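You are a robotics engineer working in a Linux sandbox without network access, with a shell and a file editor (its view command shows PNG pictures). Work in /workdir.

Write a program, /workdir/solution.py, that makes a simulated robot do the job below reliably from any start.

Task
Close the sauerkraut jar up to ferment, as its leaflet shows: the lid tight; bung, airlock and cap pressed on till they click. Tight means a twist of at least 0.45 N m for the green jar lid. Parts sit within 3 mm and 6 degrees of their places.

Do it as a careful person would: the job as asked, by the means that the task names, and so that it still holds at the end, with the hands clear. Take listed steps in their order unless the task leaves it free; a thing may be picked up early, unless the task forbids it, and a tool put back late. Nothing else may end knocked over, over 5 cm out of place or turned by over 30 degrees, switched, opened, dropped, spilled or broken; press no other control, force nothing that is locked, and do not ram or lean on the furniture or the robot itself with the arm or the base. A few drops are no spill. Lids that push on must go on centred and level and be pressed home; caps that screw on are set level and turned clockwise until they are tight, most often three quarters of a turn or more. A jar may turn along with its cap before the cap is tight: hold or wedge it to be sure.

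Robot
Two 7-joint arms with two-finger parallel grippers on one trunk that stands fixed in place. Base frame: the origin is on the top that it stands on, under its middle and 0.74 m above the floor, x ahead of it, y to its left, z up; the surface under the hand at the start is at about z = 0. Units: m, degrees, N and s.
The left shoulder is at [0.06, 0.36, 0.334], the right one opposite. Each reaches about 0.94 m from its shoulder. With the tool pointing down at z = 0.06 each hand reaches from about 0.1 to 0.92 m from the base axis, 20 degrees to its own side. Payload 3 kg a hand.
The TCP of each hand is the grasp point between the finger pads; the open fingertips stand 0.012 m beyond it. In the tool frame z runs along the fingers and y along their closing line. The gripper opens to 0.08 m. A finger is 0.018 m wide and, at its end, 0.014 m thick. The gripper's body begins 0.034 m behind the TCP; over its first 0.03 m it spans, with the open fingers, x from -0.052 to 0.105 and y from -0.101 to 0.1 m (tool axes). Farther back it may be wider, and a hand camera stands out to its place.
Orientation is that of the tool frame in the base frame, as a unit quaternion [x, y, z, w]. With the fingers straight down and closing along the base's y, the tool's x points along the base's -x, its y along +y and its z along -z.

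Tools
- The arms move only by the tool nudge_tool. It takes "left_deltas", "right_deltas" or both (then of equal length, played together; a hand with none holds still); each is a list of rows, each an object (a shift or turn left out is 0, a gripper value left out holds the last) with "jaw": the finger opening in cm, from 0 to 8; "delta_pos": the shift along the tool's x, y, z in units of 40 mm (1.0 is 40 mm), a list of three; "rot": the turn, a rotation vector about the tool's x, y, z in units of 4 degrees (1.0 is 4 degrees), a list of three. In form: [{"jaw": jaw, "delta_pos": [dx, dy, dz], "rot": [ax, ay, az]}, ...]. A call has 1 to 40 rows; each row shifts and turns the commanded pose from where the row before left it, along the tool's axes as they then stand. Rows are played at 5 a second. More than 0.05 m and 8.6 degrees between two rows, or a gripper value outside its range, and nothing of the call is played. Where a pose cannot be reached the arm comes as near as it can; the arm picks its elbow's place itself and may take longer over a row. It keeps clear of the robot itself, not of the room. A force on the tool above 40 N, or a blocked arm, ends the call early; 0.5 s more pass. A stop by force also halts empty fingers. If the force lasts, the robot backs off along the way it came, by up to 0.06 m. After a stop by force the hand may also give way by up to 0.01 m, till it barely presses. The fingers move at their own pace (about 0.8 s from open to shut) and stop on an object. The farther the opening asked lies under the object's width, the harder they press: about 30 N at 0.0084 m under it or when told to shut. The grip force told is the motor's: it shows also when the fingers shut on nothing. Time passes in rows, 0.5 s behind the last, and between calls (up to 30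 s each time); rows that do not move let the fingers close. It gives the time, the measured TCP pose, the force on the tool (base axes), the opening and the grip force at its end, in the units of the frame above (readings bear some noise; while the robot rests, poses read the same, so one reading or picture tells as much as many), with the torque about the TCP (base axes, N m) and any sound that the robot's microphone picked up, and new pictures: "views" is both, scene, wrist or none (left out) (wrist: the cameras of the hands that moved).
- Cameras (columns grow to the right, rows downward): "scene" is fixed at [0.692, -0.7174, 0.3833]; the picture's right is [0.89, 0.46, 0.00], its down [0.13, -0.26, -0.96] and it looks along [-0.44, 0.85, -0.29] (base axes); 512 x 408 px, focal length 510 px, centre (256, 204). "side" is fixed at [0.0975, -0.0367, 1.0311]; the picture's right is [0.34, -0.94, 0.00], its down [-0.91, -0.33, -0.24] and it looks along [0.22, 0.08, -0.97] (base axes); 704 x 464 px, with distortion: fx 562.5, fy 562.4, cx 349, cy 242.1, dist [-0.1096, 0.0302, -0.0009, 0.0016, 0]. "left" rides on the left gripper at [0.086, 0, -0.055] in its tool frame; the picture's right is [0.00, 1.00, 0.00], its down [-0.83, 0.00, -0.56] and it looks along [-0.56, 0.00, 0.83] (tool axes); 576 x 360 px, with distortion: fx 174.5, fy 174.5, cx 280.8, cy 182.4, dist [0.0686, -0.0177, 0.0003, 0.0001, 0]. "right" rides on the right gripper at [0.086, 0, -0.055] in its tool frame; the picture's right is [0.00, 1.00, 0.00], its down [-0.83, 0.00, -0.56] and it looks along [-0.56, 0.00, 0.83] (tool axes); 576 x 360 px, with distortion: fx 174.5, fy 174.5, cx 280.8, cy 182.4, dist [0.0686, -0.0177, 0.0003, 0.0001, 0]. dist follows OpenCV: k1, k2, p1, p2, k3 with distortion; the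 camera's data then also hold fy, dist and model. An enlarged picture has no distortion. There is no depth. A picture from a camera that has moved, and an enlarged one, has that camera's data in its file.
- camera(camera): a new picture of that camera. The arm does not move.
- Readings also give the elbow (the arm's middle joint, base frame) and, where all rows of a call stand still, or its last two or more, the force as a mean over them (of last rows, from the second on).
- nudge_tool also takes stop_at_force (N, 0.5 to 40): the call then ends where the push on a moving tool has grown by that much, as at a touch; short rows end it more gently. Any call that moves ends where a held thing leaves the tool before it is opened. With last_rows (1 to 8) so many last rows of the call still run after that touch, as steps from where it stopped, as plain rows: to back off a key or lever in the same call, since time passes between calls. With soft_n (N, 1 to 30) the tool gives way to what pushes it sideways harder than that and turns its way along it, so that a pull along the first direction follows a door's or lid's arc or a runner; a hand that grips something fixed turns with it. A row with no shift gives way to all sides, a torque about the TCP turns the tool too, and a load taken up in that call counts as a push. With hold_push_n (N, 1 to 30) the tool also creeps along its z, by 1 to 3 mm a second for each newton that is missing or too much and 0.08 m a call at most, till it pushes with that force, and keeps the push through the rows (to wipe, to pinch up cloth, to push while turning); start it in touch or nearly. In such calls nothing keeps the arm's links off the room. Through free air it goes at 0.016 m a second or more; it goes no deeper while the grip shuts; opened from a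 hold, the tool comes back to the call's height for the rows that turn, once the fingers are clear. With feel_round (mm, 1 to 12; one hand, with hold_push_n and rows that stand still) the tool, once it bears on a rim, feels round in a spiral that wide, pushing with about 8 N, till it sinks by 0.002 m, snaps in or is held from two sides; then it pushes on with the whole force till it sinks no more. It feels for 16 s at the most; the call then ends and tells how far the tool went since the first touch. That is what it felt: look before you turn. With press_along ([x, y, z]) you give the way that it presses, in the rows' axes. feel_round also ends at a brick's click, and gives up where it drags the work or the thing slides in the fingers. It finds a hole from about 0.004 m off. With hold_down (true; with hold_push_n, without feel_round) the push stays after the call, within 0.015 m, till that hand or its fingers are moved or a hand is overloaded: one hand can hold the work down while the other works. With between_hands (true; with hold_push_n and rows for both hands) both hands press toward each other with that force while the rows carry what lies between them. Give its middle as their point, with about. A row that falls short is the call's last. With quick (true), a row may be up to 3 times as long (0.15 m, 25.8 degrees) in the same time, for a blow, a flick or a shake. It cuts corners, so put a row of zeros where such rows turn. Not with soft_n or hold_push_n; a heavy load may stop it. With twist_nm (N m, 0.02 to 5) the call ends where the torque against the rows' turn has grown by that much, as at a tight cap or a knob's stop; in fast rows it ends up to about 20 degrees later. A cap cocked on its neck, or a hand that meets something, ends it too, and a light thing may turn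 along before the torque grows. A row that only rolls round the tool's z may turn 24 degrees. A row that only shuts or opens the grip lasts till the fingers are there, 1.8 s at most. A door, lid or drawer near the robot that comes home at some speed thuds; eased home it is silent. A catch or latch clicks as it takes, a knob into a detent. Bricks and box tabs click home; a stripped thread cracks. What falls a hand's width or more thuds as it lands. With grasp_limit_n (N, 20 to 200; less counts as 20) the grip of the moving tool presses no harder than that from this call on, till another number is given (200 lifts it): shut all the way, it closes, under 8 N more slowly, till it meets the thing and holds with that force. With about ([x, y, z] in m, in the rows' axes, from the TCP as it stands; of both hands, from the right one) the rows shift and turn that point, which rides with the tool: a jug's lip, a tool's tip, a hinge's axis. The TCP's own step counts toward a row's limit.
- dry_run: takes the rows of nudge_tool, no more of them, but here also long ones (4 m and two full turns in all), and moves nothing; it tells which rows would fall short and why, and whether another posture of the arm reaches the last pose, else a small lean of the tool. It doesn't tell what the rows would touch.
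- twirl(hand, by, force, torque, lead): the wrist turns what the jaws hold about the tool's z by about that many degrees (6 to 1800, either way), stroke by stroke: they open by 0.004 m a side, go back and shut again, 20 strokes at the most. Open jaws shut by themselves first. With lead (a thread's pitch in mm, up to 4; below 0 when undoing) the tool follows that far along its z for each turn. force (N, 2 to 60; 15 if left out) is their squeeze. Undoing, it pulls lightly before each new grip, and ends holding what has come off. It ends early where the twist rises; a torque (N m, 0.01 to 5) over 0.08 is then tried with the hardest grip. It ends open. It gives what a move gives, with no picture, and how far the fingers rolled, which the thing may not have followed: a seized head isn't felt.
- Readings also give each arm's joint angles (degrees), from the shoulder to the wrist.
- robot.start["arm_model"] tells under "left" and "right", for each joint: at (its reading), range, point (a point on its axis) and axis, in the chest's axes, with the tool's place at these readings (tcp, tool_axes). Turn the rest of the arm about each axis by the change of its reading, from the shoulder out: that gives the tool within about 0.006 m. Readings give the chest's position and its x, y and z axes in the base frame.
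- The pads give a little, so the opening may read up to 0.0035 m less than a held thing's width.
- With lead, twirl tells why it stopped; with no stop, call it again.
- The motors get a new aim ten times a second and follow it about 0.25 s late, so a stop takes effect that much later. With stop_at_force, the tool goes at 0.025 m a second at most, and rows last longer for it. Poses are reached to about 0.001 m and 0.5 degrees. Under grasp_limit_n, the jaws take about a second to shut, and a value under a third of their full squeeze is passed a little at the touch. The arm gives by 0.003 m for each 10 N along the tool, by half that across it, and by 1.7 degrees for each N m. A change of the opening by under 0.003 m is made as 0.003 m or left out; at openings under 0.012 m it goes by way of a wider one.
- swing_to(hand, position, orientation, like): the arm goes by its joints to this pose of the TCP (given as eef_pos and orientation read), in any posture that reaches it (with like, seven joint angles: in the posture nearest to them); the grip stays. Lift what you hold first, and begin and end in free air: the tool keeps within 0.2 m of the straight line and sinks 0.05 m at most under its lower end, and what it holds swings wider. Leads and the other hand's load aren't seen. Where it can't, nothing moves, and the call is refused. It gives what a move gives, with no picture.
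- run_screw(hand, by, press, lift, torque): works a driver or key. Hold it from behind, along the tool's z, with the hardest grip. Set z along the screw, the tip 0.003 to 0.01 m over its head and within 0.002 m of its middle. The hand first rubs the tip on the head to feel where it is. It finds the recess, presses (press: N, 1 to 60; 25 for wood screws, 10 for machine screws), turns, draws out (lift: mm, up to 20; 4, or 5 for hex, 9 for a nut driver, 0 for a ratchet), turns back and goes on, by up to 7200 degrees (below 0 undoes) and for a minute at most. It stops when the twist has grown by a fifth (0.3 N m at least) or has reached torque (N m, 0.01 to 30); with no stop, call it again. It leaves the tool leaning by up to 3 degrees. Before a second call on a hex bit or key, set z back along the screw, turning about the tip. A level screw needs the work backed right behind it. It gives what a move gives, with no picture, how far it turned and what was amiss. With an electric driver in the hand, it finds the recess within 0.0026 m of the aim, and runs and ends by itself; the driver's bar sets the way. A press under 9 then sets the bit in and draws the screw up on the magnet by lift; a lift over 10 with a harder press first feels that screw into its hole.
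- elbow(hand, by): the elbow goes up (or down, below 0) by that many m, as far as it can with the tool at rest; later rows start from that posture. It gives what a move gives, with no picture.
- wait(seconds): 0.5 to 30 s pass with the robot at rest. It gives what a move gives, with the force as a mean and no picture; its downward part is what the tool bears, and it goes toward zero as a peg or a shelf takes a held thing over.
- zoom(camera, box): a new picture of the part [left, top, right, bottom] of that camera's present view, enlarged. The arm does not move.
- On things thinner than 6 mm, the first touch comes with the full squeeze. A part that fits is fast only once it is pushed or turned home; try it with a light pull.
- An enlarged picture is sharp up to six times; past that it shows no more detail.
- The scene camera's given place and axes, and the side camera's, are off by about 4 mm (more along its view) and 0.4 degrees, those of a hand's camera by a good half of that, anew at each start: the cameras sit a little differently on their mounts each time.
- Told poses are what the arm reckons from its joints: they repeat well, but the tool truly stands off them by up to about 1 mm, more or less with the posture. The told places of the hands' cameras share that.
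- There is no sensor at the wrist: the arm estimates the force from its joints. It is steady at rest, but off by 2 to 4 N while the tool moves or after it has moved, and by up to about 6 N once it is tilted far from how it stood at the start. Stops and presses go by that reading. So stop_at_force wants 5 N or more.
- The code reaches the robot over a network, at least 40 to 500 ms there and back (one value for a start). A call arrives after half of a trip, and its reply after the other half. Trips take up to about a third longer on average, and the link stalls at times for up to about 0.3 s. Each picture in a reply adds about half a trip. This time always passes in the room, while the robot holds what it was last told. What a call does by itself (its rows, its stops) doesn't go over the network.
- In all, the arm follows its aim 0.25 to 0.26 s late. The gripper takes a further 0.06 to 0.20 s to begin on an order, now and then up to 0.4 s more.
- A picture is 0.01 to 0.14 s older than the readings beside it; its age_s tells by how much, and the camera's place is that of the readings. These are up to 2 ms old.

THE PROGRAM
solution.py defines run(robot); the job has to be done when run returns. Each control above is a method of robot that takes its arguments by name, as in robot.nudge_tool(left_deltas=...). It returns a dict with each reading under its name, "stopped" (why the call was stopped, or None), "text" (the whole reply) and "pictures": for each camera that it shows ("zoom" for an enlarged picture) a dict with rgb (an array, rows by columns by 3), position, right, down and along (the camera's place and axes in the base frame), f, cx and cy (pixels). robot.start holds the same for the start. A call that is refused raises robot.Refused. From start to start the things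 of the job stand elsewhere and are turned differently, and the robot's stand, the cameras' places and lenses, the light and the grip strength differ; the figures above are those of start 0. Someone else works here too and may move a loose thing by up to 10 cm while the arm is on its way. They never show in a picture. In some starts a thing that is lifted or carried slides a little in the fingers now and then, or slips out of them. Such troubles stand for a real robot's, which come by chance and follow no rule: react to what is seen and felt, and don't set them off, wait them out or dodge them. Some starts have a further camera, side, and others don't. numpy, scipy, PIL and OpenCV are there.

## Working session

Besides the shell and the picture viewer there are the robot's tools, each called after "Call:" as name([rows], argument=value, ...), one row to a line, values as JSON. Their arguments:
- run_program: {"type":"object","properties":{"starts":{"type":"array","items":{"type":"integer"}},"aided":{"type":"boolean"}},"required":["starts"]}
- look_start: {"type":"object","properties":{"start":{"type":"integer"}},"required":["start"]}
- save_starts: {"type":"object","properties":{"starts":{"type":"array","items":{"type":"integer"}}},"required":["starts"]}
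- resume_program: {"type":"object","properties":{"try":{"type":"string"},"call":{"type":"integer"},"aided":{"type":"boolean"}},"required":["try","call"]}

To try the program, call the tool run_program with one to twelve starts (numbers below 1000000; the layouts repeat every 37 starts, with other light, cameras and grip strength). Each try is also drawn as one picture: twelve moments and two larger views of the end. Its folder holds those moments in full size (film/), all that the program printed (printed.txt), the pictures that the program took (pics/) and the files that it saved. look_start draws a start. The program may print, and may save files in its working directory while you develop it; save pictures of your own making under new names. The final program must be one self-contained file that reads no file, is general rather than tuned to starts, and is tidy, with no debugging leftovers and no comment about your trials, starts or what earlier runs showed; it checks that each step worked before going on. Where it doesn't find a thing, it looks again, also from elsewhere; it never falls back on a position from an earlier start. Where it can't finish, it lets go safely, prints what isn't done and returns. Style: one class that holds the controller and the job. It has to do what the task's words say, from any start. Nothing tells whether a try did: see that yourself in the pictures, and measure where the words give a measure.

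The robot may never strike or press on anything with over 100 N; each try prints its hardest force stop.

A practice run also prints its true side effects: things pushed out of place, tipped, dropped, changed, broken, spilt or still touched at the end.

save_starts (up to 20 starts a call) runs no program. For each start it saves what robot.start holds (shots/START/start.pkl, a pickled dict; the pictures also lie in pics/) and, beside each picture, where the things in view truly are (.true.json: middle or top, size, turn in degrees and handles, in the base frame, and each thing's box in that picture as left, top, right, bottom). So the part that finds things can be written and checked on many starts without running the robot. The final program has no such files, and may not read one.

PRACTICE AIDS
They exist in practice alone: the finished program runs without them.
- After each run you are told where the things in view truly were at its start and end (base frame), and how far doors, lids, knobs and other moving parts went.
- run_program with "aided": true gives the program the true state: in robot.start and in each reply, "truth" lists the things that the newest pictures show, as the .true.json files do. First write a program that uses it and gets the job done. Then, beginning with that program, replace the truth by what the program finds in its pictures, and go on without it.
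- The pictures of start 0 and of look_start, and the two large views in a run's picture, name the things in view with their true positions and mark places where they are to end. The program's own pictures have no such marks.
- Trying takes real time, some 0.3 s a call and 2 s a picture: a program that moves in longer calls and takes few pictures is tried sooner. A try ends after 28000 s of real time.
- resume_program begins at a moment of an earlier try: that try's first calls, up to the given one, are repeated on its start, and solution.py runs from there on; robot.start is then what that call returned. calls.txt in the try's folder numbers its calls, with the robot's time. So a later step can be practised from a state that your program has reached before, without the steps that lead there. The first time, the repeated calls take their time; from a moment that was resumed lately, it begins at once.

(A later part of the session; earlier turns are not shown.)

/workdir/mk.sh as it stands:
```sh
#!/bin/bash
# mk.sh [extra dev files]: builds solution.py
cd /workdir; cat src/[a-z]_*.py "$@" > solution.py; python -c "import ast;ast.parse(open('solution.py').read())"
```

```bash
cd /workdir && cat src/f_find.py
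```

```text
    def view(self, hand, shot):
        rgb = np.float32(shot['rgb'])
        view = SimpleNamespace(hand=hand, eye=self.eye(hand), focal=shot['f'], rgb=rgb,
                               centre=np.array([shot['cx'], shot['cy']]), field=edge_field(rgb),
                               free=np.ones(rgb.shape[:2], np.float32))
        view.paper = np.zeros_like(view.free)
        if 'leaflet' in self.poses:
            view.paper = silhouette(view, SHAPES['leaflet'], self.poses['leaflet'])
        view.free[:3] = view.free[-3:] = view.free[:, :3] = view.free[:, -3:] = 0
        for box in BLINDS:
            corners = np.transpose(grid(*box)) / 1000 + self.opening(hand) / 2 * Y
            for side in (1, -1):
                pixels = project(view, carry(self.tool(hand), corners * [1, side, 1]))[0]
                cv2.fillConvexPoly(view.free, cv2.convexHull(np.int32(pixels)), 0)
        return view

    def edges(self, view, name, pose):
        """The points and tangents of a thing's edges that would show at that pose."""
        shape, eye = SHAPES[name], view.eye[:3, 3]
        if shape.table is None:
            points, tangents = wire_edges(np.stack([shape.face, np.roll(shape.face, 1, 0)], 1), 40)
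        else:
            points, tangents = round_edges(shape, local(pose, eye))
        points, tangents = carry(pose, points), tangents @ pose[:3, :3].T
        sights = points[:, None] + np.arange(0.004, 0.16, 0.004)[:, None] * unit(eye - points)[:, None]
        seen = sample(view.free, project(view, points)[0][None])[0] > 0.99
        for other, place in self.placed().items():
            if other != name and seen.any() and SHAPES[other].table is not None:
                seen[seen] = distance(SHAPES[other], local(place, sights[seen])).min(1) > -0.0005
        return points[seen], tangents[seen]

    def placed(self):
        """The poses of all things, the one in the hand included."""
        if not self.load:
            return self.poses
        return {**self.poses, self.load.name: self.tool(self.load.hand) @ self.load.pose}


    # ----- Finding things -----

    def likely_places(self, view, name, middle, radius, level):
        """Upright poses around a point at which the picture shows a thing's colour and size."""
        shape = SHAPES[name]
        x, y, yaw = grid(*[np.arange(-radius, radius, shape.spacing)] * 2, shape.yaws)
        near = np.hypot(x, y) < radius
        poses = shift(np.c_[x + middle[0], y + middle[1], 0 * x + level][near]) @ turn(Z, yaw[near])
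        like, scores = likeness(view, self.wood[view.hand], shape.colour), 0
        for points, sign in ((shape.within, 1), (shape.around, -1)):
            pixels = np.clip(project(view, carry(poses, points))[0], 0, np.array(like.shape[::-1]) - 1)
            values = np.where(view.free > 0, like, -0.6)[tuple(pixels.astype(int).T[::-1])]
            scores = scores + sign * values.mean(0) / 2
        middles = carry(poses, shape.middle[None])[:, 0]
        probes = middles * [1, 1, 0] + Z * (level + BOARD * (0.5 if 'board' in name else 1.2))
        for other, place in self.poses.items():
            if other not in self.stack:
                scores[distance(SHAPES[other], local(place, probes)) < -0.002] = -1
        for _ in range(4):
            best = scores.argmax()
            if scores[best] < 0.25:
                break
            yield poses[best]
            scores[np.linalg.norm(middles - middles[best], axis=1) < shape.reach] = -1

    def resting_poses(self, name, middle, level):
        """The ways in which a thing can lie on that level."""
        shape = SHAPES[name]
        return [shift([*middle[:2], level + height]) @ turn(Z, heading) @ turn(Y, tilt)
                @ shift(-shape.middle) for tilt, height in shape.rests
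                for heading in np.arange(0, 360, 15 / max(np.sin(np.radians(tilt)), 0.01))]

    def best_matches(self, view, name, guesses, like, area):
        """The first few and the most telling of the guesses, each shifted to where it fits best."""
        shape, matches = SHAPES[name], []
        lines = view.field / (np.linalg.norm(view.field, axis=-1, keepdims=True) + 1)
        clues = shrink(np.dstack([like, lines * view.free[..., None]]))
        for guess in guesses:
            pixels, _, _, doubled = edge_normals(view, *self.edges(view, name, guess))
            marks = np.dstack([silhouette(view, shape, guess) / area, np.zeros_like(lines)])
            marks[pixels[:, 1].astype(int), pixels[:, 0].astype(int), 1:] = doubled / 130
            score, move = slide(view, clues, shrink(marks), carry(guess, shape.middle[None])[0],
                                0.015 + shape.reach / 10)
            matches.append((score, move @ guess))
        ranked = sorted(matches[3:], key=lambda match: -match[0])
        return [pose for _, pose in matches[:3] + ranked[:6]]

    def recognise(self, view, name, guesses, slack):
        """The pose that explains the picture best, from these guesses; None if none does.

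        slack is in mm and degrees, along the base's axes, or the tool's for a thing in the hand."""
        shape, slack = SHAPES[name], np.array(slack) / [1000, 1000, 1000, 1, 1, 1]
        like = likeness(view, self.wood[view.hand], shape.colour)
        held = bool(self.load) and self.load.name == name
        axes = self.tool(view.hand)[:3, :3] if held else np.eye(3)
        area = max(silhouette(view, shape, guesses[0]).sum(), 50)
        if not held:
            guesses = [guesses[0]] + self.best_matches(view, name, guesses, like, area)
        widest, fits = int(np.clip(np.sqrt(area) / 12, 5, 14)), []
        for start in guesses:
            pose, support = fit_edges(view, lambda pose: self.edges(view, name, pose), start,
                                      shape.middle, slack, (widest, widest // 2 + 1, 3), axes)
            mask = silhouette(view, shape, pose) * view.free
            cover = (like * mask).sum()
            fits.append((cover / area + (support - 0.4).sum() / 100, support.mean(),
                         cover / max(mask.sum(), 50), pose))
        score, support, fill, pose = max(fits, key=lambda fit: fit[0])
        self.fits = fits
        return pose if support + (0.6 if held or name in self.stack else fill) / 5 > 0.72 else None

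    def look_at(self, hand, name, guesses, slack):
        shape = SHAPES[name]
        view = self.picture(hand, carry(guesses[0], shape.middle[None])[0], shape.reach + 0.012)
        return self.recognise(view, name, guesses, slack)

    def calibrate(self, hand):
        """Finds where the camera truly sits by its view of the fingers."""
        tool, (points, tangents) = self.tool(hand), pad_edges(self.opening(hand))
        view = self.picture(hand, tool[:3, 3], 0.058)
        pose, support = max(
            (fit_edges(view, lambda pose: (carry(pose, points), tangents @ pose[:3, :3].T), guess,
                       np.zeros(3), [0.02] * 3 + [0.01] * 3, (14, 7, 3))
             for guess in tool @ shift(np.transpose(grid(*[[-0.003, 0, 0.003]] * 3)))),
            key=lambda fit: fit[1].mean())
        if support.mean() < 0.65:
            raise self.Trouble(f'the {hand} camera does not show the fingers')
        self.camera[hand] = shift(-local(tool, pose[:3, 3])) @ self.camera[hand]

    def overview(self, hand, spot):
        """A wide picture from high over a spot."""
        self.stand_back(hand, spot, 0.5, (80,), (-20, 0, 20), (20,))
        if hand not in self.wood:
            self.calibrate(hand)
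        view = self.picture(hand, spot + 0.06 * X, 0.36)
        if hand not in self.wood:
            table = np.transpose(grid(np.arange(0.14, 0.5, 0.01), np.arange(-0.5, 0.6, 0.01), [0]))
            pixels = project(view, table)[0][None]
            self.wood[hand] = np.median(sample(view.rgb, pixels)[sample(view.free, pixels) > 0.99], 0)
        return view

    def search(self, view, name, spot, level=0):
        """Tries the likely places of a thing in a wide picture; gives its pose or None."""
        radius = 0.42 if name == 'leaflet' else 0.3
        if name == 'stand':
            if 'small board' not in self.poses:
                return None
            spot, radius, level = self.poses['small board'][:3, 3], 0.075, BOARD
        loose = name in STEPS and name not in self.stack
        for place in self.likely_places(view, name, spot, radius, level):
            guesses = self.resting_poses(name, place[:3, 3], level + BOARD / 2) if loose else [place]
            slack = (8, 8, 5, 10, 10, 10) if loose else (20, 20, 1, 0.2, 0.2, 5)
            pose = self.look_at(view.hand, name, guesses, slack)
            if pose is not None:
                return pose
        return None

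    def survey(self):
        """Looks from one lookout after another till every thing is found."""
        for hand, *spot in LOOKOUTS:
            spot = np.array([*spot, 0])
            try:
                view = self.overview(hand, spot)
            except self.Trouble:
                continue
            for name in SHAPES:
                if name not in self.poses:
                    pose = self.search(view, name, spot)
                    if pose is not None:
                        self.poses[name] = pose
            if len(self.poses) == len(SHAPES) and len(self.wood) == 2:
                break
        missing = [name for name in ('leaflet', 'jar', *STEPS) if name not in self.poses]
        if missing:
            raise self.Trouble('not found: ' + ', '.join(missing))
        self.stack, self.unseen_height = ['jar'], 0

    def find_again(self, name, level=0):
        """Looks for a thing that is not where it was, first from over its last place."""
        last = self.poses[name][:3, 3] * [1, 1, 0]
        spots = sorted((np.array([*spot, 0]) for _, *spot in LOOKOUTS),
                       key=lambda spot: np.linalg.norm(spot - last))
        known = self.poses.pop(name)
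        for spot in [last] + spots:
            try:
                view = self.overview(self.load.hand if self.load else self.nearest_hands(spot)[0], spot)
            except self.Trouble:
                continue
            pose = self.search(view, name, spot, level)
            if pose is not None:
                self.poses[name] = known
                return self.note(name, pose)
        self.poses[name] = known
        raise self.Trouble(f'the {name} is nowhere to be seen')

    def note(self, name, pose):
        """Takes a thing's new pose; the jar and all that is on it shift together."""
        if name in self.stack:
            middle = SHAPES[name].middle[None]
            move = shift((carry(pose, middle) - carry(self.poses[name], middle))[0])
            self.poses.update({other: move @ self.poses[other] for other in self.stack})
        self.poses[name] = pose

    def nearest_hands(self, point):
        return sorted(HANDS, key=lambda hand: np.linalg.norm(point - SHOULDER[hand]))

    def inspect(self, name):
        """Takes a close, slanting look at a loose part, along its axis if it lies."""
        shape = SHAPES[name]
        for attempt in range(3):
            pose = self.poses[name]
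            middle = carry(pose, shape.middle[None])[0]
            headings = np.arange(0, 360, 20)
            if abs(pose[2, 2]) < 0.7:
                headings = np.degrees(np.arctan2(pose[1, 2], pose[0, 2])) + np.add.outer(
                    [0, 180], [-40, -20, 0, 20, 40]).ravel()
            hand = self.nearest_hands(middle)[0]
            self.stand_back(hand, middle, 0.17 + shape.radius, (50, 62), headings, skip=(name,))
            level = carry(pose, ring(*shape.profile.T))[..., 2].min()
            pose = self.look_at(hand, name, [pose] + self.resting_poses(name, middle, level),
                                (6, 6, 6, 12, 12, 12))
            if pose is not None:
                return self.note(name, pose)
            self.find_again(name)
        raise self.Trouble(f'the {name} cannot be made out')
```

```bash
cd /workdir && cat src/g_job.py; cat dev/log.py; cat lg
```

```text
    # ----- Taking a part -----

    def seat(self, name, above=0):
        step = STEPS[name]
        return self.poses[step.host] @ shift(Z * (step.seat + above))

    def clear_height(self, name):
        """How far over its seat a part just clears the jar and all that is on it."""
        top = max(self.poses[other][2, 3] + SHAPES[other].height for other in self.stack)
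        return top + 0.004 - self.seat(name)[2, 3]

    def ways_to_hold(self, name, pose, grips, opening):
        """The tool poses of grips all round a part's axis, and what their lack of room costs."""
        heading = np.degrees(np.arctan2(pose[1, 2], pose[0, 2]))
        frame = shift(pose[:3, 3]) @ turn(Z, heading) @ turn(Y, angle_between(pose[:3, 2], Z))
        tools = frame @ SPINS @ grips[:, None]
        spheres = hand_spheres(opening)
        room = (tools[..., 2, :3] @ spheres[:, :3].T + tools[..., 2, 3:] - spheres[:, 3]).min(-1)
        free = (room > 0) & (tools[..., 2, 2] < 0.1)
        room[~free] = -1
        room[free] = self.hand_room(tools[free], opening, (name,))
        return tools, np.where(room > 0.0003, 0.002 / (np.abs(room) + 0.001), np.inf)

    def choose_grip(self, name, pose, goal, rise):
        """The best grip with which a hand can take a part and bring it down to a goal, or None."""
        options, choices = [], []
        for hold in STEPS[name].holds:
            grips, tilts, costs = grips_on(name, *hold)
            width = hold[1]
            puts, put_costs = self.ways_to_hold(name, goal, grips, width + 0.005)
            for play, extra in ((0.012, 0), (0.005, 0.7)):
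                opening = min(width + play, 0.08)
                takes, take_costs = self.ways_to_hold(name, pose, grips, opening)
                totals = costs + extra + take_costs.min(1) + put_costs.min(1) / 3
                for tilt in np.unique(tilts[np.isfinite(totals)]):
                    best = np.where(tilts == tilt, totals, np.inf).argmin()
                    options += [SimpleNamespace(
                        rank=totals[best], cost=costs[best] + extra, width=width, opening=opening,
                        takes=takes[best], take_costs=take_costs[best], puts=puts[best], hand=hand,
                        put_costs=put_costs[best] / 3) for hand in HANDS]
        for grip in sorted(options, key=lambda option: option.rank):
            if len(choices) == 8 or any(cost < grip.rank + 2 for cost, _ in choices):
                break
            try:
                cost, spin, grip.joints = self.best_posture(
                    grip.hand, shift([Z * 0.07, Z * 0]) @ grip.takes[:, None], grip.take_costs, PARKED)
                cost += self.best_posture(
                    grip.hand, shift([Z * rise, Z * 0]) @ grip.puts[:, None], grip.put_costs, PARKED)[0]
            except self.Trouble:
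                continue
            grip.pose = np.linalg.inv(pose) @ grip.takes[spin]
            choices.append((cost + grip.cost, grip))
        return min(choices, key=lambda choice: choice[0], default=(0, None))[1]

    def holds(self, hand, width):
        """Whether the fingers press on something of about this width."""
        return (-0.01 < self.opening(hand) - width < 0.003 and self.opening(hand) > 0.003
                and self.reading[f'{hand}_grip_force'] > 4)

    def take(self, name, grip):
        hand = grip.hand
        self.park(OTHER[hand])
        self.swing(hand, grip.joints)
        pose = self.look_at(hand, name, [self.poses[name]], (3, 3, 2, 3, 3, 3))
        if pose is None:
            raise self.Trouble(f'the {name} is not where it was')
        self.note(name, pose)
        tool = pose @ grip.pose
        if self.hand_room(tool, grip.opening, (name,)) < -0.002:
            raise self.Trouble(f'there is no room for the fingers at the {name}')
        self.set_jaws(hand, grip.opening)
        for height in (0.035, 0):
            if self.glide(hand, shift(Z * height) @ tool, 0.004, stop_at_force=7):
                break
        if np.linalg.norm(self.tool(hand)[:3, 3] - tool[:3, 3]) > 0.003:
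            raise self.Trouble(f'the fingers met something on their way to the {name}')
        self.set_jaws(hand, grip.width - STEPS[name].squeeze)
        self.mark('closed at %s %s' % (self.opening(hand), self.reading[f'{hand}_grip_force']))
        if not self.holds(hand, grip.width):
            self.set_jaws(hand, grip.opening)
            raise self.Trouble(f'the fingers did not close on the {name}')
        self.load = SimpleNamespace(hand=hand, name=name, pose=np.linalg.inv(grip.pose), width=grip.width)
        del self.poses[name]
        self.lift(hand, 0.07)

    def pick(self, name):
        self.inspect(name)
        loose = STEPS[name].loose
        grip = self.choose_grip(name, self.poses[name], self.seat(name, loose),
                                self.clear_height(name) + 0.025 - loose)
        if not grip:
            raise self.Trouble(f'the {name} cannot be gripped as it lies')
        if grip.pose[2, 0] > BLIND:
            self.hover(grip.hand)
            self.check_host(grip.hand, name)
        self.take(name, grip)

    # ----- Putting it on -----

    def holding(self, goal):
        """The tool pose, turned as little as can be, that puts the load's axis on a goal's."""
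        held = self.tool(self.load.hand) @ self.load.pose
        turned_to = swivel(held[:3, 2], goal[:3, 2]) @ shift(-held[:3, 3]) @ self.tool(self.load.hand)
        return shift(goal[:3, 3]) @ turned_to

    def off_seat(self, name):
        """How far a part is beside its seat and above it, and how much it leans."""
        pose = np.linalg.inv(self.seat(name)) @ self.placed()[name]
        return np.hypot(*pose[:2, 3]), pose[2, 3], angle_between(pose[:3, 2], Z)

    def carry_over(self, goal, rise):
        """Brings the load to that far above a goal, in a posture from which it can go down."""
        hand, name = self.load.hand, self.load.name
        tools, costs = self.ways_to_hold(name, shift(Z * 0.004) @ goal,
                                         np.linalg.inv(self.load.pose)[None], self.load.width + 0.005)
        tracks = shift([Z * (rise - 0.004), Z * -0.004]) @ tools[0, :, None]
        self.swing(hand, self.best_posture(hand, tracks, costs[0])[2])

    def check_load(self):
        """Measures how the part sits between the fingers; it may have slid or swung in them."""
        hand, name = self.load.hand, self.load.name
        tool = self.tool(hand)
        squash = self.opening(hand) / self.load.width if name == 'bung' else 1
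        frame = tool @ np.diag([1, squash, 1, 1])
        drop, swing = grid(np.arange(0, 0.018, 0.0035), (0, -12, 12))
        slides = shift(np.outer(drop, -tool[2, :3] * [1, 0, 1])) @ turn(Y, swing)
        pose = self.look_at(hand, name, frame @ slides @ self.load.pose, (3, 1, 3, 2, 8, 2))
        if pose is None:
            raise self.Trouble(f'the {name} does not sit right in the fingers')
        self.load.pose = (np.linalg.inv(tool) @ pose @ np.linalg.inv(frame @ self.load.pose)
                          @ tool @ self.load.pose)

    def check_host(self, hand, name):
        """Measures the thing that a part goes on; looks for the jar if it has been moved."""
        host = STEPS[name].host
        lean = 2 if host == 'body' else 0.3
        pose = self.look_at(hand, host, [self.poses[host]], (5, 5, 1.5, lean, lean, lean))
        if pose is None:
            mark = [other for other in self.stack if SHAPES[other].radius > 0.03][-1]
            self.find_again(mark, self.poses[mark][2, 3])
            raise self.Trouble('the jar is not where it was')
        self.note(host, pose)

    def set_on(self, name):
        """Lines the load up over its seat, lowers it till it rests there and lets it go."""
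        hand, step, clear = self.load.hand, STEPS[name], self.clear_height(name)
        self.carry_over(self.seat(name, step.loose), clear + 0.025 - step.loose)
        self.check_load()
        if np.linalg.inv(self.load.pose)[2, 0] < BLIND + 0.1:
            self.check_host(hand, name)
        lowest = step.loose if name == 'bell' else -0.004
        for offset in [0 * X, 0 * X, *ring(0.0016, 0, 5)[0]]:
            for _ in range(2):
                if self.glide(hand, self.holding(shift(offset) @ self.seat(name, clear)), 0.004,
                              stop_at_force=7) and self.off_seat(name)[1] > clear + 0.002:
                    raise self.Trouble(f'the {name} met something over the jar')
            touched = self.glide(hand, self.holding(shift(offset) @ self.seat(name, lowest)), 0.0018,
                                 stop_at_force=6)
            self.mark('set on %.1f' % (1000 * self.off_seat(name)[1]))
            if not touched and name != 'bell':
                raise self.Trouble(f'the {name} finds no seat')
            if self.off_seat(name)[1] < step.loose + 0.0025:
                return self.let_go()
        raise self.Trouble(f'the {name} does not go down to its seat')

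    def let_go(self):
        hand, name = self.load.hand, self.load.name
        self.poses[name], width = self.placed()[name], self.load.width
        self.load = None
        self.set_jaws(hand, width + 0.007)
        self.lift(hand, 0.06)
        self.set_jaws(hand, 0.08)

    # ----- Pressing it home -----

    def hover(self, hand):
        """Brings a hand, pointing down, over the jar and all that is on it."""
        foot = self.poses['jar'][:3, 3]
        top = max(pose[2, 3] + SHAPES[name].height for name, pose in self.poses.items()
                  if SHAPES[name].table is not None and np.hypot(*(pose[:2, 3] - foot[:2])) < 0.05)
        tracks = shift([foot + Z * (top + 0.055), foot + Z * top]) @ (SPINS @ POINTING_DOWN)[:, None]
        tool = self.tool(hand)
        if tool[2, 2] < -0.99 and np.linalg.norm(tool[:3, 3] - tracks[0, 0, :3, 3]) < 0.05:
            self.glide(hand, self.upright(hand, tracks[0, 0, :3, 3]))
        else:
            self.park(OTHER[hand])
            self.swing(hand, self.best_posture(hand, tracks, np.zeros(len(tracks)))[2])

    def check_seat(self, hand, name):
        """Looks at a part on the jar and at its host; tells how far it is off its seat."""
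        self.hover(hand)
        self.check_host(hand, name)
        guesses = [self.seat(name, above) for above in (0, STEPS[name].loose)] + [self.poses[name]]
        pose = self.look_at(hand, name, guesses, (3, 3, 3, 4, 4, 4))
        if pose is None:
            raise self.Trouble(f'the {name} is not on its seat')
        self.poses[name] = pose
        self.mark('off seat %s %s' % (name, np.array(self.off_seat(name)) * [1000, 1000, 1]))
        return self.off_seat(name)

    def upright(self, hand, point):
        """The tool pose at a point, pointing down and rolled as it is now."""
        tool = self.tool(hand)
        return shift(point) @ swivel(tool[:3, 2], -Z) @ shift(-tool[:3, 3]) @ tool

    def press(self, hand, name):
        """Presses a part home with both fingertips on its top."""
        top = carry(self.poses[name], Z[None] * SHAPES[name].height)[0] + 0.012 * Z
        self.set_jaws(hand, STEPS[name].press_jaws)
        self.glide(hand, self.upright(hand, top + 0.004 * Z), 0.008, stop_at_force=8)
        self.glide(hand, self.upright(hand, top - 0.003 * Z), 0.001)
        self.bear_on(hand, -Z, 25 if name == 'seal' else 34)
        force, height = self.force(hand)[2], self.tool(hand)[2, 3] - 0.012 - SHAPES[name].height
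        self.mark('press %s: %.1f' % (self.force(hand), 1000 * (height - self.seat(name)[2, 3])))
        self.glide(hand, shift(Z * 0.012) @ self.tool(hand), 0.003)
        self.lift(hand, 0.04)
        self.set_jaws(hand, 0.08)
        if not self.clicked and (name != 'seal' or height > self.seat(name)[2, 3] + 0.002):
            raise self.Trouble(f'the {name} does not go home')

    # ----- The lid -----

    def roll(self, hand, degrees, pace, lead=0, **options):
        """Turns the tool about its z, along which it goes by lead a turn; tells how far it went."""
        before, count = self.tool(hand), int(abs(degrees) / pace) + 1
        row = {'rot': [0, 0, degrees / count / 4], 'delta_pos': [0, 0, lead * degrees / count / 14.4]}
        self.play(hand, [row] * count, **options)
        return turn_of(np.linalg.inv(before @ turn(Z, degrees / 2)) @ self.tool(hand))[2] + degrees / 2

    def roll_left(self, hand):
        """How far the wrist can still turn counter-clockwise and clockwise."""
        ends = np.array([JOINT_LOW[6] + 12, JOINT_HIGH[6] - 12]) - self.joints(hand)[6]
        return np.sort(ends * JOINT_SIGN[hand][6])

    def grip_lid(self, hand, roll):
        """Turns the wrist over the lid, and takes the lid by its knob."""
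        self.roll(hand, roll, 20)
        knob = self.poses['lid'][:3, 3] + 0.0355 * Z
        self.glide(hand, self.upright(hand, knob + 0.02 * Z))
        self.glide(hand, self.upright(hand, knob), 0.004, stop_at_force=7)
        self.set_jaws(hand, 0)
        if not self.holds(hand, STEPS['lid'].holds[0, 1]):
            raise self.Trouble('the fingers did not close on the lid')
        self.glide(hand, shift(Z * -0.0012) @ self.tool(hand))

    def leave_lid(self, hand):
        """Lets the lid go and looks how high it stands."""
        move = shift((self.tool(hand) - self.poses['lid'])[:3, 3] - 0.035 * Z)
        self.set_jaws(hand, 0.08)
        self.lift(hand, 0.05)
        self.poses['lid'] = move @ self.poses['lid']
        self.note('jar', shift(move[:3, 3] * [1, 1, 0]) @ self.poses['jar'])
        return self.check_seat(hand, 'lid')[1]

    def screw(self, hand):
        """Turns the lid down its thread till it is about to meet the seal."""
        for _ in range(5):
            self.grip_lid(hand, max(self.roll_left(hand)[0], -self.thread_left))
            stroke = min(self.roll_left(hand)[1], self.thread_left, 300)
            self.thread_left -= self.roll(hand, stroke, 8, PITCH, twist_nm=0.6)
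            self.mark('screw %d %s %s' % (self.thread_left, self.force(hand), self.tool(hand)[2, 3]))
            height = self.leave_lid(hand)
            self.thread_left = max(self.thread_left, (height - 0.002) / PITCH * 360)
            if self.thread_left < 10 or self.reading['stopped'] and height < 0.002:
                return
        raise self.Trouble('the lid does not go down its thread')

    def plan_wedge(self, hand):
        """Where the other hand's open fingers can brace the jar while this one turns the lid.

        Gives the wrist's roll to the stroke's start, the bracing pose and the posture before it."""
        other, choices = OTHER[hand], []
        back, ahead = self.roll_left(hand)
        gripping = self.upright(hand, self.poses['lid'][:3, 3] + 0.035 * Z)
        posture = follow(hand, self.joints(hand)[None], gripping[None])[0]
        for roll in np.arange(back, ahead - STROKE, 12):
            toward = (self.tool(hand) @ turn(Z, roll + STROKE / 2))[:3, 0] * [1, 1, 0]
            tools = shift(self.poses['jar'][:3, 3]) @ swivel(-X, toward) @ WEDGES
            room = self.hand_room(tools, 0.08, self.stack)
            rolls = (roll + np.linspace(0, STROKE, 3)) * JOINT_SIGN[hand][6]
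            try:
                cost, index, joints = self.best_posture(
                    other, shift([toward * -0.03, 0 * X]) @ tools[:, None],
                    np.where(room > 0.003, 0.004 / np.abs(room), np.inf),
                    posture + np.outer(rolls, np.eye(7)[6]))
            except self.Trouble:
                continue
            choices.append((cost, roll, tools[index], joints))
        if not choices:
            raise self.Trouble('the jar cannot be braced')
        return min(choices, key=lambda choice: choice[0])[1:]

    def tighten(self, hand):
        """Twists the lid tight while the other hand wedges the jar."""
        other = OTHER[hand]
        for force in (19, 19, 22, 22, 25, 25):
            roll, brace, joints = self.plan_wedge(hand)
            self.mark('wedge %s %s %s %s' % (roll, brace[:3, 3] * 1000, brace[:3, 2], joints))
            toward = unit(brace[:3, 2] * [1, 1, 0])
            self.grip_lid(hand, roll)
            self.swing(other, joints)
            self.bear_on(hand, -Z, 12)
            self.glide(other, shift(toward * 0.015) @ brace, 0.002, stop_at_force=6)
            self.bear_on(other, toward, force)
            self.mark('braced %s %s' % (self.force(hand), self.force(other)))
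            went = self.roll(hand, STROKE, 0.95, PITCH, twist_nm=0.9)
            tight = 'torque' in (self.reading['stopped'] or '') or self.twist(hand) > 0.75
            self.mark('tighten %d %s %s %s' % (went, self.reading[hand + '_torque'], self.reading[other + '_torque'], self.force(other)))
            self.glide(other, shift(toward * -0.03) @ self.tool(other), 0.003)
            self.park(other)
            if self.leave_lid(hand) < 0.002 and tight:
                return
        raise self.Trouble('the lid does not get tight')

    # ----- The job -----

    def make_fast(self, hand, name):
        """Screws or presses a part home that has been set on, and checks how it sits."""
        beside, above, lean = self.check_seat(hand, name)
        if name == 'lid':
            self.screw(hand)
            self.tighten(hand)
        elif STEPS[name].press_jaws:
            self.press(hand, name)
            beside, above, lean = self.check_seat(hand, name)
        self.poses[name] = shift(self.poses[name][:3, 3] * [1, 1, 0] + self.seat(name)[:3, 3] * Z)
        self.stack.append(name)

    def add(self, name):
        self.pick(name)
        hand, self.clicked, self.thread_left = self.load.hand, False, THREAD
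        self.set_on(name)
        self.make_fast(hand, name)

    def run(self):
        self.survey()
        for name in STEPS:
            for attempt in range(3):
                try:
                    self.add(name)
                    break
                except self.Trouble as trouble:
                    self.mark('TROUBLE %s' % trouble)
                    if self.load or name in self.stack or name not in self.poses or attempt == 2:
                        raise
                    for hand in HANDS:
                        if self.tool(hand)[2, 3] < 0.08:
                            self.glide(hand, shift(Z * 0.07) @ self.tool(hand))
                        self.set_jaws(hand, 0.08)
        for hand in HANDS:
            self.park(hand)


def run(robot):
    Fermenter(robot).run()


# ---------------- development wrapper ----------------
import pickle,time,sys,traceback
NAMES={'jar':'sauerkraut jar','guard':'cabbage guard','weight':'stoneware weight','seal':'jar seal','lid':'green jar lid','bung':'rubber bung','body':'airlock body','bell':'airlock bell','cap':'airlock cap','large board':'jar parts board','small board':'airlock board','leaflet':'fermenting jar leaflet'}
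np.set_printoptions(precision=1,suppress=True,linewidth=200)
class Proxy:
    def __init__(p,robot): p.r=robot; p.n=0; p.start=robot.start; p.Refused=robot.Refused; p.truth={}; p.note(robot.start)
    def note(p,r):
        for t in r.get('truth') or []:
            o=p.truth.get(t['name']); p.truth[t['name']]=t
            if o and np.linalg.norm(np.subtract(o['centre'],t['centre']))>0.004 and hasattr(p,'s'):
                k=[k for k in NAMES if NAMES[k]==t['name']][0]
                if not (p.s.load and p.s.load.name==k) and not (k in STEPS and o['centre'][2]>0.1): p.s.log('!! MOVED',k,o['centre'],o['tilt'],'->',t['centre'],t['tilt'])
    def __getattr__(p,k):
        def f(**a):
            p.n+=1; r=getattr(p.r,k)(**a); p.note(r); return r
        return f
STATE=('thread_left','clicked','camera','wood','poses','stack','load','unseen_height')
class Dev(Fermenter):
    def __init__(s,robot):
        Fermenter.__init__(s,Proxy(robot)); s.nv=0; s.g=open('swings.txt','w'); s.robot.s=s; s.f=open('log.txt','w')
    def log(s,*a): print('[%d %.0f]'%(s.robot.n,s.reading['clock']),*a,file=s.f,flush=True)
    def mark(s,t): s.log('*',t)
    def state(s): return pickle.loads(pickle.dumps({k:getattr(s,k) for k in STATE}))
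    def snap(s,tag):
        pickle.dump(dict(s.state(),reading={k:v for k,v in s.reading.items() if k!='pictures'},lens={h:{k:v for k,v in s.lens[h].items()} for h in HANDS}),open('s%03d_%s.pkl'%(s.robot.n,tag),'wb'))
    def call(s,control,**a):
        r=Fermenter.call(s,control,**a)
        if control=='swing_to': print(s.robot.n,a['hand'],np.array(a['like']),s.joints(a['hand']),file=s.g,flush=True)
        h=a.get('hand') or ('left' if 'left_deltas' in a else 'right')
        extra=[l[:260] for l in r['text'].split('\n') if l.strip() and not l.startswith(('clock','left_','right_','chest','left joints','right joints','stopped'))]
        if r['stopped'] or extra or 'hold_push_n' in a: s.log('  ',control,h,{k:v for k,v in a.items() if 'deltas' not in k and k not in('position','orientation','like')},(r['stopped'] or '')[:70],extra,'F',s.force(h),'T',r[h+'_torque'],'at',s.tool(h)[:3,3]*1000)
        return r
    def view(s,hand,shot):
        v=Fermenter.view(s,hand,shot); v.n=s.nv
        v.d=dict(shot,hand=hand,tool=s.tool(hand),opening=s.opening(hand),joints={h:s.joints(h) for h in HANDS},truth=dict(s.robot.truth),state=s.state())
        pickle.dump(v.d,open('v%03d.pkl'%s.nv,'wb')); s.nv+=1
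        return v
    def recognise(s,view,name,guesses,slack):
        t0=time.process_time(); p=Fermenter.recognise(s,view,name,guesses,slack)
        by=sys._getframe(2).f_code.co_name
        view.d.update(name=name,guesses=guesses,slack=slack,result=p,by=by); pickle.dump(view.d,open('v%03d.pkl'%view.n,'wb'))
        b=max(s.fits,key=lambda f:f[0]); c=carry(b[3],SHAPES[name].middle[None])[0]; t=s.robot.truth.get(NAMES.get(name))
        if SHAPES[name].table is None: c=b[3][:3,3]; t=t and dict(t,centre=[*t['centre'][:2],0])
        s.log('v%d'%view.n,by,name,'OK' if p is not None else 'NO','sc %.2f sup %.2f fill %.2f'%b[:3],'at',c*1000,'tilt %.1f'%angle_between(b[3][:3,2],Z),*(('err',(c-t['centre'])*1000,t['tilt']) if t else ()),'%.1fs'%(time.process_time()-t0))
        return p
    def take(s,name,grip):
        s.snap('take_'+name); s.log('take',name,grip.hand,'tcp',grip.pose[:3,3]*1000,'tilt %d'%round(np.degrees(np.arctan2(-grip.pose[2,0],-grip.pose[2,2]))),'open',grip.opening,grip.joints)
        Fermenter.take(s,name,grip); s.log('held',s.opening(grip.hand),s.reading[grip.hand+'_grip_force'])
    def check_load(s):
        old=s.load.pose; Fermenter.check_load(s); m=SHAPES[s.load.name].middle[None]
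        s.log('  in hand moved',(carry(s.load.pose,m)-carry(old,m))[0]*1000,turn_of(swivel(old[:3,2],s.load.pose[:3,2])))
    def add(s,name):
        s.snap('add_'+name); s.log('=== add',name); Fermenter.add(s,name); final(s,[k for k in ('guard','weight',name) if k in s.stack],False)
def run(robot):
    s=Dev(robot)
    try: MAIN(s)
    except Exception as e:
        s.log(traceback.format_exc()[-500:]); s.snap('fail'); print('FAILED',repr(e))
    final(s)
def final(s,names=STEPS,pic=True):
    if not s.robot.truth: return
    if pic: s.robot.camera(camera='scene')
    T=s.robot.truth; j=np.array(T[NAMES['jar']]['centre'])
    s.log('FINAL' if pic else 'now',' '.join('%s %s t%d'%(k,np.int32(np.round((T[NAMES[k]]['centre']-j*[1,1,0])*1000)),T[NAMES[k]]['tilt']) for k in dict.fromkeys(names) if NAMES[k] in T))
def MAIN(s): s.run()
#!/bin/bash
# lg [run prefix] : prints a log compactly
d=$(ls -d /workdir/runs/${1:-}* | tail -1); echo $d; grep -v ' search ' $d/log.txt | sed 's/nudge_tool//; s/.press_along[^]]*]//; s/ hand): the force on the tool changed.*mu[ch ]* / F /; s/(left\|(right//; s/ \[\] / /' | cut -c1-${2:-250}
```

```bash
cd /workdir && ./mk.sh dev/log.py && ls runs | tail -5 && df -h . | tail -1
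```

```text
026_start1
026_start3
026_start4
026_start5
026_start6
/dev/vda        252G  2.5G   79G   4% /
```

Call:
run_program(starts=[0,1,3,4], aided=true)

```text
start 0: the program ran to its end; ended at 431 s after 292 calls; force stops 0; side effects: kraut lid is still touched; picture: runs/027_start0/film.png
truly, at the start (base frame, m): sauerkraut jar middle [0.292, 0.011, 0.059], turned -55.0 degrees; cabbage guard middle [0.318, 0.4, 0.023], turned 99.0 degrees; stoneware weight middle [0.263, 0.258, 0.024], turned 61.0 degrees; jar seal middle [0.472, 0.357, 0.012], turned -106.0 degrees; airlock bell middle [0.319, -0.08, 0.01], turned 173.0 degrees; green jar lid middle [0.401, 0.204, 0.028], turned -136.0 degrees; rubber bung middle [0.376, -0.142, 0.022], turned 60.0 degrees; airlock body middle [0.384, -0.282, 0.024], turned -30.0 degrees; airlock cap middle [0.292, -0.272, 0.014], turned -176.0 degrees; fermenting jar leaflet middle [0.617, -0.019, 0.133], turned -97.0 degrees; airlock board middle [0.355, -0.19, 0.017], turned -90.0 degrees
truly, at the end (base frame, m): sauerkraut jar middle [0.54, 0.456, 0.339], turned 32.0 degrees; cabbage guard middle [0.54, 0.456, 0.378], turned -118.0 degrees; stoneware weight middle [0.54, 0.457, 0.379], turned 153.0 degrees; jar seal middle [0.539, 0.455, 0.397], turned -23.0 degrees; airlock bell middle [0.319, -0.08, 0.01], turned 173.0 degrees; green jar lid middle [0.538, 0.455, 0.404], turned 82.0 degrees; rubber bung middle [0.376, -0.142, 0.022], turned 60.0 degrees; airlock body middle [0.384, -0.282, 0.024], turned -30.0 degrees; airlock cap middle [0.292, -0.272, 0.014], turned -176.0 degrees
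FAILED Trouble('the seal is nowhere to be seen')

start 1: the program ran to its end; ended at 106 s after 80 calls; force stops 0; side effects: none; picture: runs/027_start1/film.png
truly, at the start (base frame, m): sauerkraut jar middle [0.284, 0.055, 0.059], turned 57.0 degrees; cabbage guard middle [0.196, 0.396, 0.027], turned 123.0 degrees; stoneware weight middle [0.227, 0.227, 0.024], turned -106.0 degrees; jar seal middle [0.318, 0.462, 0.011], turned -14.0 degrees; airlock bell middle [0.264, -0.099, 0.027], turned -46.0 degrees; green jar lid middle [0.369, 0.242, 0.028], turned -88.0 degrees; rubber bung middle [0.394, -0.231, 0.013], turned 81.0 degrees; airlock body middle [0.361, -0.117, 0.027], turned -62.0 degrees; airlock cap middle [0.221, -0.205, 0.013], turned 57.0 degrees; fermenting jar leaflet middle [0.566, 0.097, 0.133], turned -93.0 degrees; airlock board middle [0.305, -0.14, 0.017], turned -90.0 degrees
truly, at the end (base frame, m): sauerkraut jar middle [0.284, 0.055, 0.059], turned 57.0 degrees; cabbage guard middle [0.196, 0.396, 0.027], turned 123.0 degrees; stoneware weight middle [0.227, 0.227, 0.024], turned -106.0 degrees; jar seal middle [0.318, 0.462, 0.011], turned -14.0 degrees; airlock bell middle [0.264, -0.099, 0.027], turned -46.0 degrees; green jar lid middle [0.369, 0.242, 0.028], turned -88.0 degrees; rubber bung middle [0.394, -0.231, 0.013], turned 81.0 degrees; airlock body middle [0.361, -0.117, 0.027], turned -62.0 degrees; airlock cap middle [0.221, -0.205, 0.013], turned 57.0 degrees; jar parts board middle [0.307, 0.3, 0.005], turned -88.0 degrees; fermenting jar leaflet middle [0.566, 0.097, 0.133], turned -93.0 degrees
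FAILED Trouble('the right arm does not swing there')

start 3: the program ran to its end; ended at 103 s after 78 calls; force stops 0; side effects: none; picture: runs/027_start3/film.png
truly, at the start (base frame, m): sauerkraut jar middle [0.411, -0.015, 0.059], turned 161.0 degrees; cabbage guard middle [0.384, 0.36, 0.025], turned 83.0 degrees; stoneware weight middle [0.234, 0.184, 0.022], turned 102.0 degrees; jar seal middle [0.515, 0.379, 0.011], turned -23.0 degrees; airlock bell middle [0.316, -0.283, 0.018], turned -165.0 degrees; green jar lid middle [0.438, 0.176, 0.028], turned -4.0 degrees; rubber bung middle [0.292, -0.215, 0.022], turned 138.0 degrees; airlock body middle [0.292, -0.086, 0.021], turned 132.0 degrees; airlock cap middle [0.401, -0.129, 0.016], turned 103.0 degrees; fermenting jar leaflet middle [0.622, -0.087, 0.133], turned -95.0 degrees; jar parts board middle [0.368, 0.225, 0.005], turned -90.0 degrees; airlock board middle [0.355, -0.19, 0.017], turned -90.0 degrees
truly, at the end (base frame, m): sauerkraut jar middle [0.411, -0.015, 0.059], turned 161.0 degrees; cabbage guard middle [0.41, -0.016, 0.098], turned -31.0 degrees; stoneware weight middle [0.232, 0.187, 0.021], turned 103.0 degrees; jar seal middle [0.515, 0.379, 0.011], turned -23.0 degrees; airlock bell middle [0.316, -0.283, 0.018], turned -165.0 degrees; green jar lid middle [0.438, 0.176, 0.028], turned -4.0 degrees; rubber bung middle [0.292, -0.215, 0.022], turned 138.0 degrees; airlock body middle [0.292, -0.086, 0.021], turned 132.0 degrees; airlock cap middle [0.401, -0.129, 0.016], turned 103.0 degrees; fermenting jar leaflet middle [0.622, -0.087, 0.133], turned -95.0 degrees; airlock board middle [0.355, -0.19, 0.017], turned -90.0 degrees; jar parts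 board middle [0.368, 0.225, 0.005], turned -90.0 degrees
FAILED Trouble('the weight does not sit right in the fingers')

start 4: the program ran to its end; ended at 110 s after 85 calls; force stops 0; side effects: none; picture: runs/027_start4/film.png
truly, at the start (base frame, m): sauerkraut jar middle [0.345, -0.045, 0.059], turned 122.0 degrees; cabbage guard middle [0.227, 0.281, 0.027], turned 14.0 degrees; stoneware weight middle [0.258, 0.135, 0.024], turned -94.0 degrees; jar seal middle [0.406, 0.283, 0.015], turned -28.0 degrees; airlock bell middle [0.409, -0.222, 0.01], turned -89.0 degrees; green jar lid middle [0.383, 0.129, 0.028], turned -94.0 degrees; rubber bung middle [0.264, -0.33, 0.013], turned -9.0 degrees; airlock body middle [0.292, -0.183, 0.027], turned 136.0 degrees; airlock cap middle [0.216, -0.158, 0.011], turned -81.0 degrees; fermenting jar leaflet middle [0.584, -0.068, 0.133], turned -91.0 degrees; airlock board middle [0.305, -0.24, 0.017], turned -90.0 degrees; jar parts board middle [0.327, 0.193, 0.005], turned -94.0 degrees
truly, at the end (base frame, m): sauerkraut jar middle [0.345, -0.045, 0.059], turned 122.0 degrees; cabbage guard middle [0.227, 0.281, 0.027], turned 14.0 degrees; stoneware weight middle [0.258, 0.135, 0.024], turned -94.0 degrees; jar seal middle [0.406, 0.283, 0.015], turned -28.0 degrees; airlock bell middle [0.409, -0.222, 0.01], turned -89.0 degrees; green jar lid middle [0.383, 0.129, 0.028], turned -94.0 degrees; rubber bung middle [0.264, -0.33, 0.013], turned -9.0 degrees; airlock body middle [0.292, -0.183, 0.027], turned 136.0 degrees; airlock cap middle [0.216, -0.158, 0.011], turned -81.0 degrees; jar parts board middle [0.327, 0.193, 0.005], turned -94.0 degrees; fermenting jar leaflet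 middle [0.584, -0.068, 0.133], turned -91.0 degrees
FAILED Trouble('the right arm does not swing there')
```

```bash
cd /workdir && ./lg 027_start0 220 | tail -60
```

```text
[155 215]   in hand moved [-0.7  0.  -0.9] [-0.2  0.3  0. ]
[156 215] v46 check_host jar OK sc -0.36 sup 0.79 fill -0.89 at [292.1  10.9  59.6] tilt 0.1 err [ 0.1 -0.1  0.6] 0 0.1s
[159 222]     left {'stop_at_force': 6} stopped in row 10  F F [-1.3  0.9  1.3] T [0.07, -0.06, -0.01] at [291.8  11.8 147. ]
[159 222] * set on 7.9
[165 227] v47 check_host jar OK sc -0.42 sup 0.91 fill -0.86 at [291.5  11.5  60.5] tilt 0.1 err [ 0.5 -0.5  1.5] 0 0.1s
[166 227] v48 check_seat lid OK sc 1.49 sup 0.88 fill 0.58 at [291.6  11.4 131.3] tilt 0.3 err [ 0.6 -0.6  0.3] 0 0.2s
[166 227] * off seat lid [0.1 6.3 0.4]
[172 244] * screw 230 [-1.1  0.   4.1] 0.1445
[177 249] v49 check_host jar OK sc -0.46 sup 0.81 fill -0.82 at [291.5  11.6  60.4] tilt 0.1 err [ 0.5 -0.4  1.4] 0 0.1s
[178 249] v50 check_seat lid OK sc 1.74 sup 0.92 fill 0.78 at [291.3  11.6 126.9] tilt 0.1 err [ 0.3 -0.4 -0.1] 0 0.2s
[178 249] * off seat lid [0.2 2.  0.2]
[184 265] * screw 0 [1.9 2.5 3.4] 0.1414
[189 270] v51 check_host jar OK sc -0.49 sup 0.81 fill -0.84 at [292.6  11.9  60.2] tilt 0.2 err [ 0.6 -0.1  1.2] 0 0.1s
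[190 270] v52 check_seat lid OK sc 1.65 sup 0.92 fill 0.71 at [292.5  11.8 123.7] tilt 0.1 err [ 0.5 -0.2 -0.3] 0 0.2s
[190 270] * off seat lid [ 0.1 -0.9  0.3]
[190 270] * wedge -235.7 [335.8 -13.4  76.2] [-0.7  0.4 -0.6] [  13.9   29.    17.7  128.1   43.6   63.5 -152. ]
[201 294]     right {'stop_at_force': 6} stopped in row 19  F F [-0.8 -2.3  2.6] T [0.29, -0.34, 0.08] at [335.5 -13.9  76.2]
[208 303] * braced [-10.7   6.7   3.5] [ 13.4 -13.1  -1.2]
[209 303] !! MOVED jar [0.29, 0.013, 0.059] 0 -> [0.287, 0.017, 0.059] 0
[209 303] !! MOVED guard [0.291, 0.013, 0.097] 0 -> [0.287, 0.016, 0.097] 0
[209 303] !! MOVED weight [0.291, 0.012, 0.098] 0 -> [0.288, 0.016, 0.098] 0
[209 312] * tighten 35 [0.17, -0.15, 0.13] [0.17, -0.3, -0.11] [ 6.1 -3.5  1.6]
[218 327] v53 check_host jar NO sc -0.73 sup 0.59 fill -0.93 at [286.7  17.3  60.5] tilt 0.1 err [-0.3  0.3  1.5] 0 0.1s
[252 380] * TROUBLE the seal is nowhere to be seen
[254 382] === add lid
[257 385] v63 inspect lid OK sc 1.55 sup 0.87 fill 0.67 at [287.   17.1 123.4] tilt 0.1 err [ 0.   0.1 -0.6] 0 0.8s
[257 385] take lid left tcp [ 0.  -0.  36.5] tilt 0 open 0.0592 [ 43.6 -12.6  13.4 152.4   4.3  39.9 -56. ]
[260 389] v64 take lid OK sc 1.43 sup 0.88 fill 0.57 at [287.2  17.  123.4] tilt 0.3 err [ 0.2 -0.  -0.6] 0 0.1s
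[264 397] * closed at 0.0471 30.0
[265 397] !! MOVED jar [0.287, 0.017, 0.059] 0 -> [0.287, 0.017, 0.129] 0
[265 397] !! MOVED guard [0.288, 0.016, 0.097] 0 -> [0.288, 0.016, 0.167] 0
[265 397] !! MOVED weight [0.288, 0.016, 0.098] 0 -> [0.288, 0.015, 0.168] 0
[265 399] held 0.0471 30.6
[266 399] !! MOVED jar [0.287, 0.017, 0.129] 0 -> [0.292, 0.011, 0.108] 0
[268 401] v65 check_load lid OK sc 0.56 sup 0.90 fill -0.11 at [292.   11.6 171.9] tilt 0.2 err [ 0.  -0.4 -0.1] 0 0.4s
[268 401]   in hand moved [ 0.8 -0.2 -0. ] [ 0.1 -0.   0. ]
[269 401] v66 check_host jar NO sc -0.73 sup 0.49 fill -0.87 at [295.1   4.7  59.7] tilt 0.1 err [  3.1  -7.3 -48.3] 0 0.1s
[270 401] !! MOVED jar [0.292, 0.012, 0.108] 0 -> [0.304, -0.022, 0.289] 3
[271 404] !! MOVED jar [0.304, -0.022, 0.289] 3 -> [0.251, 0.027, 0.489] 3
[274 407] !! MOVED jar [0.251, 0.026, 0.489] 3 -> [0.287, 0.056, 0.34] 1
[277 410] !! MOVED jar [0.287, 0.056, 0.341] 1 -> [0.439, 0.002, 0.341] 3
[280 414] !! MOVED jar [0.439, 0.002, 0.34] 2 -> [0.366, -0.15, 0.341] 1
[283 418] !! MOVED jar [0.366, -0.15, 0.341] 1 -> [0.327, 0.284, 0.34] 1
[286 422] !! MOVED jar [0.327, 0.284, 0.34] 1 -> [0.286, 0.52, 0.34] 0
[289 426] !! MOVED jar [0.287, 0.52, 0.339] 0 -> [0.54, 0.455, 0.339] 2
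[291 430] * TROUBLE the seal is nowhere to be seen
[291 430] e "solution.py", line 1309, in add
    self.set_on(name)
    ~~~~~~~~~~~^^^^^^
  File "solution.py", line 1127, in set_on
    self.check_host(hand, name)
    ~~~~~~~~~~~~~~~^^^^^^^^^^^^
  File "solution.py", line 1117, in check_host
    self.find_again(mark, self.poses[mark][2, 3])
    ~~~~~~~~~~~~~~~^^^^^^^^^^^^^^^^^^^^^^^^^^^^^^
  File "solution.py", line 945, in find_again
    raise self.Trouble(f'the {name} is nowhere to be seen')
<run_path>.Fermenter.Trouble: the seal is nowhere to be seen

[292 430] FINAL guard [  0   0 378] t2 weight [  0   1 379] t2 seal [ -1  -1 397] t2 lid [ -2  -1 404] t2 bung [-164 -598   22] t0 body [-156 -738   24] t101 bell [-221 -536   10] t89 cap [-248 -728   14] t21
```

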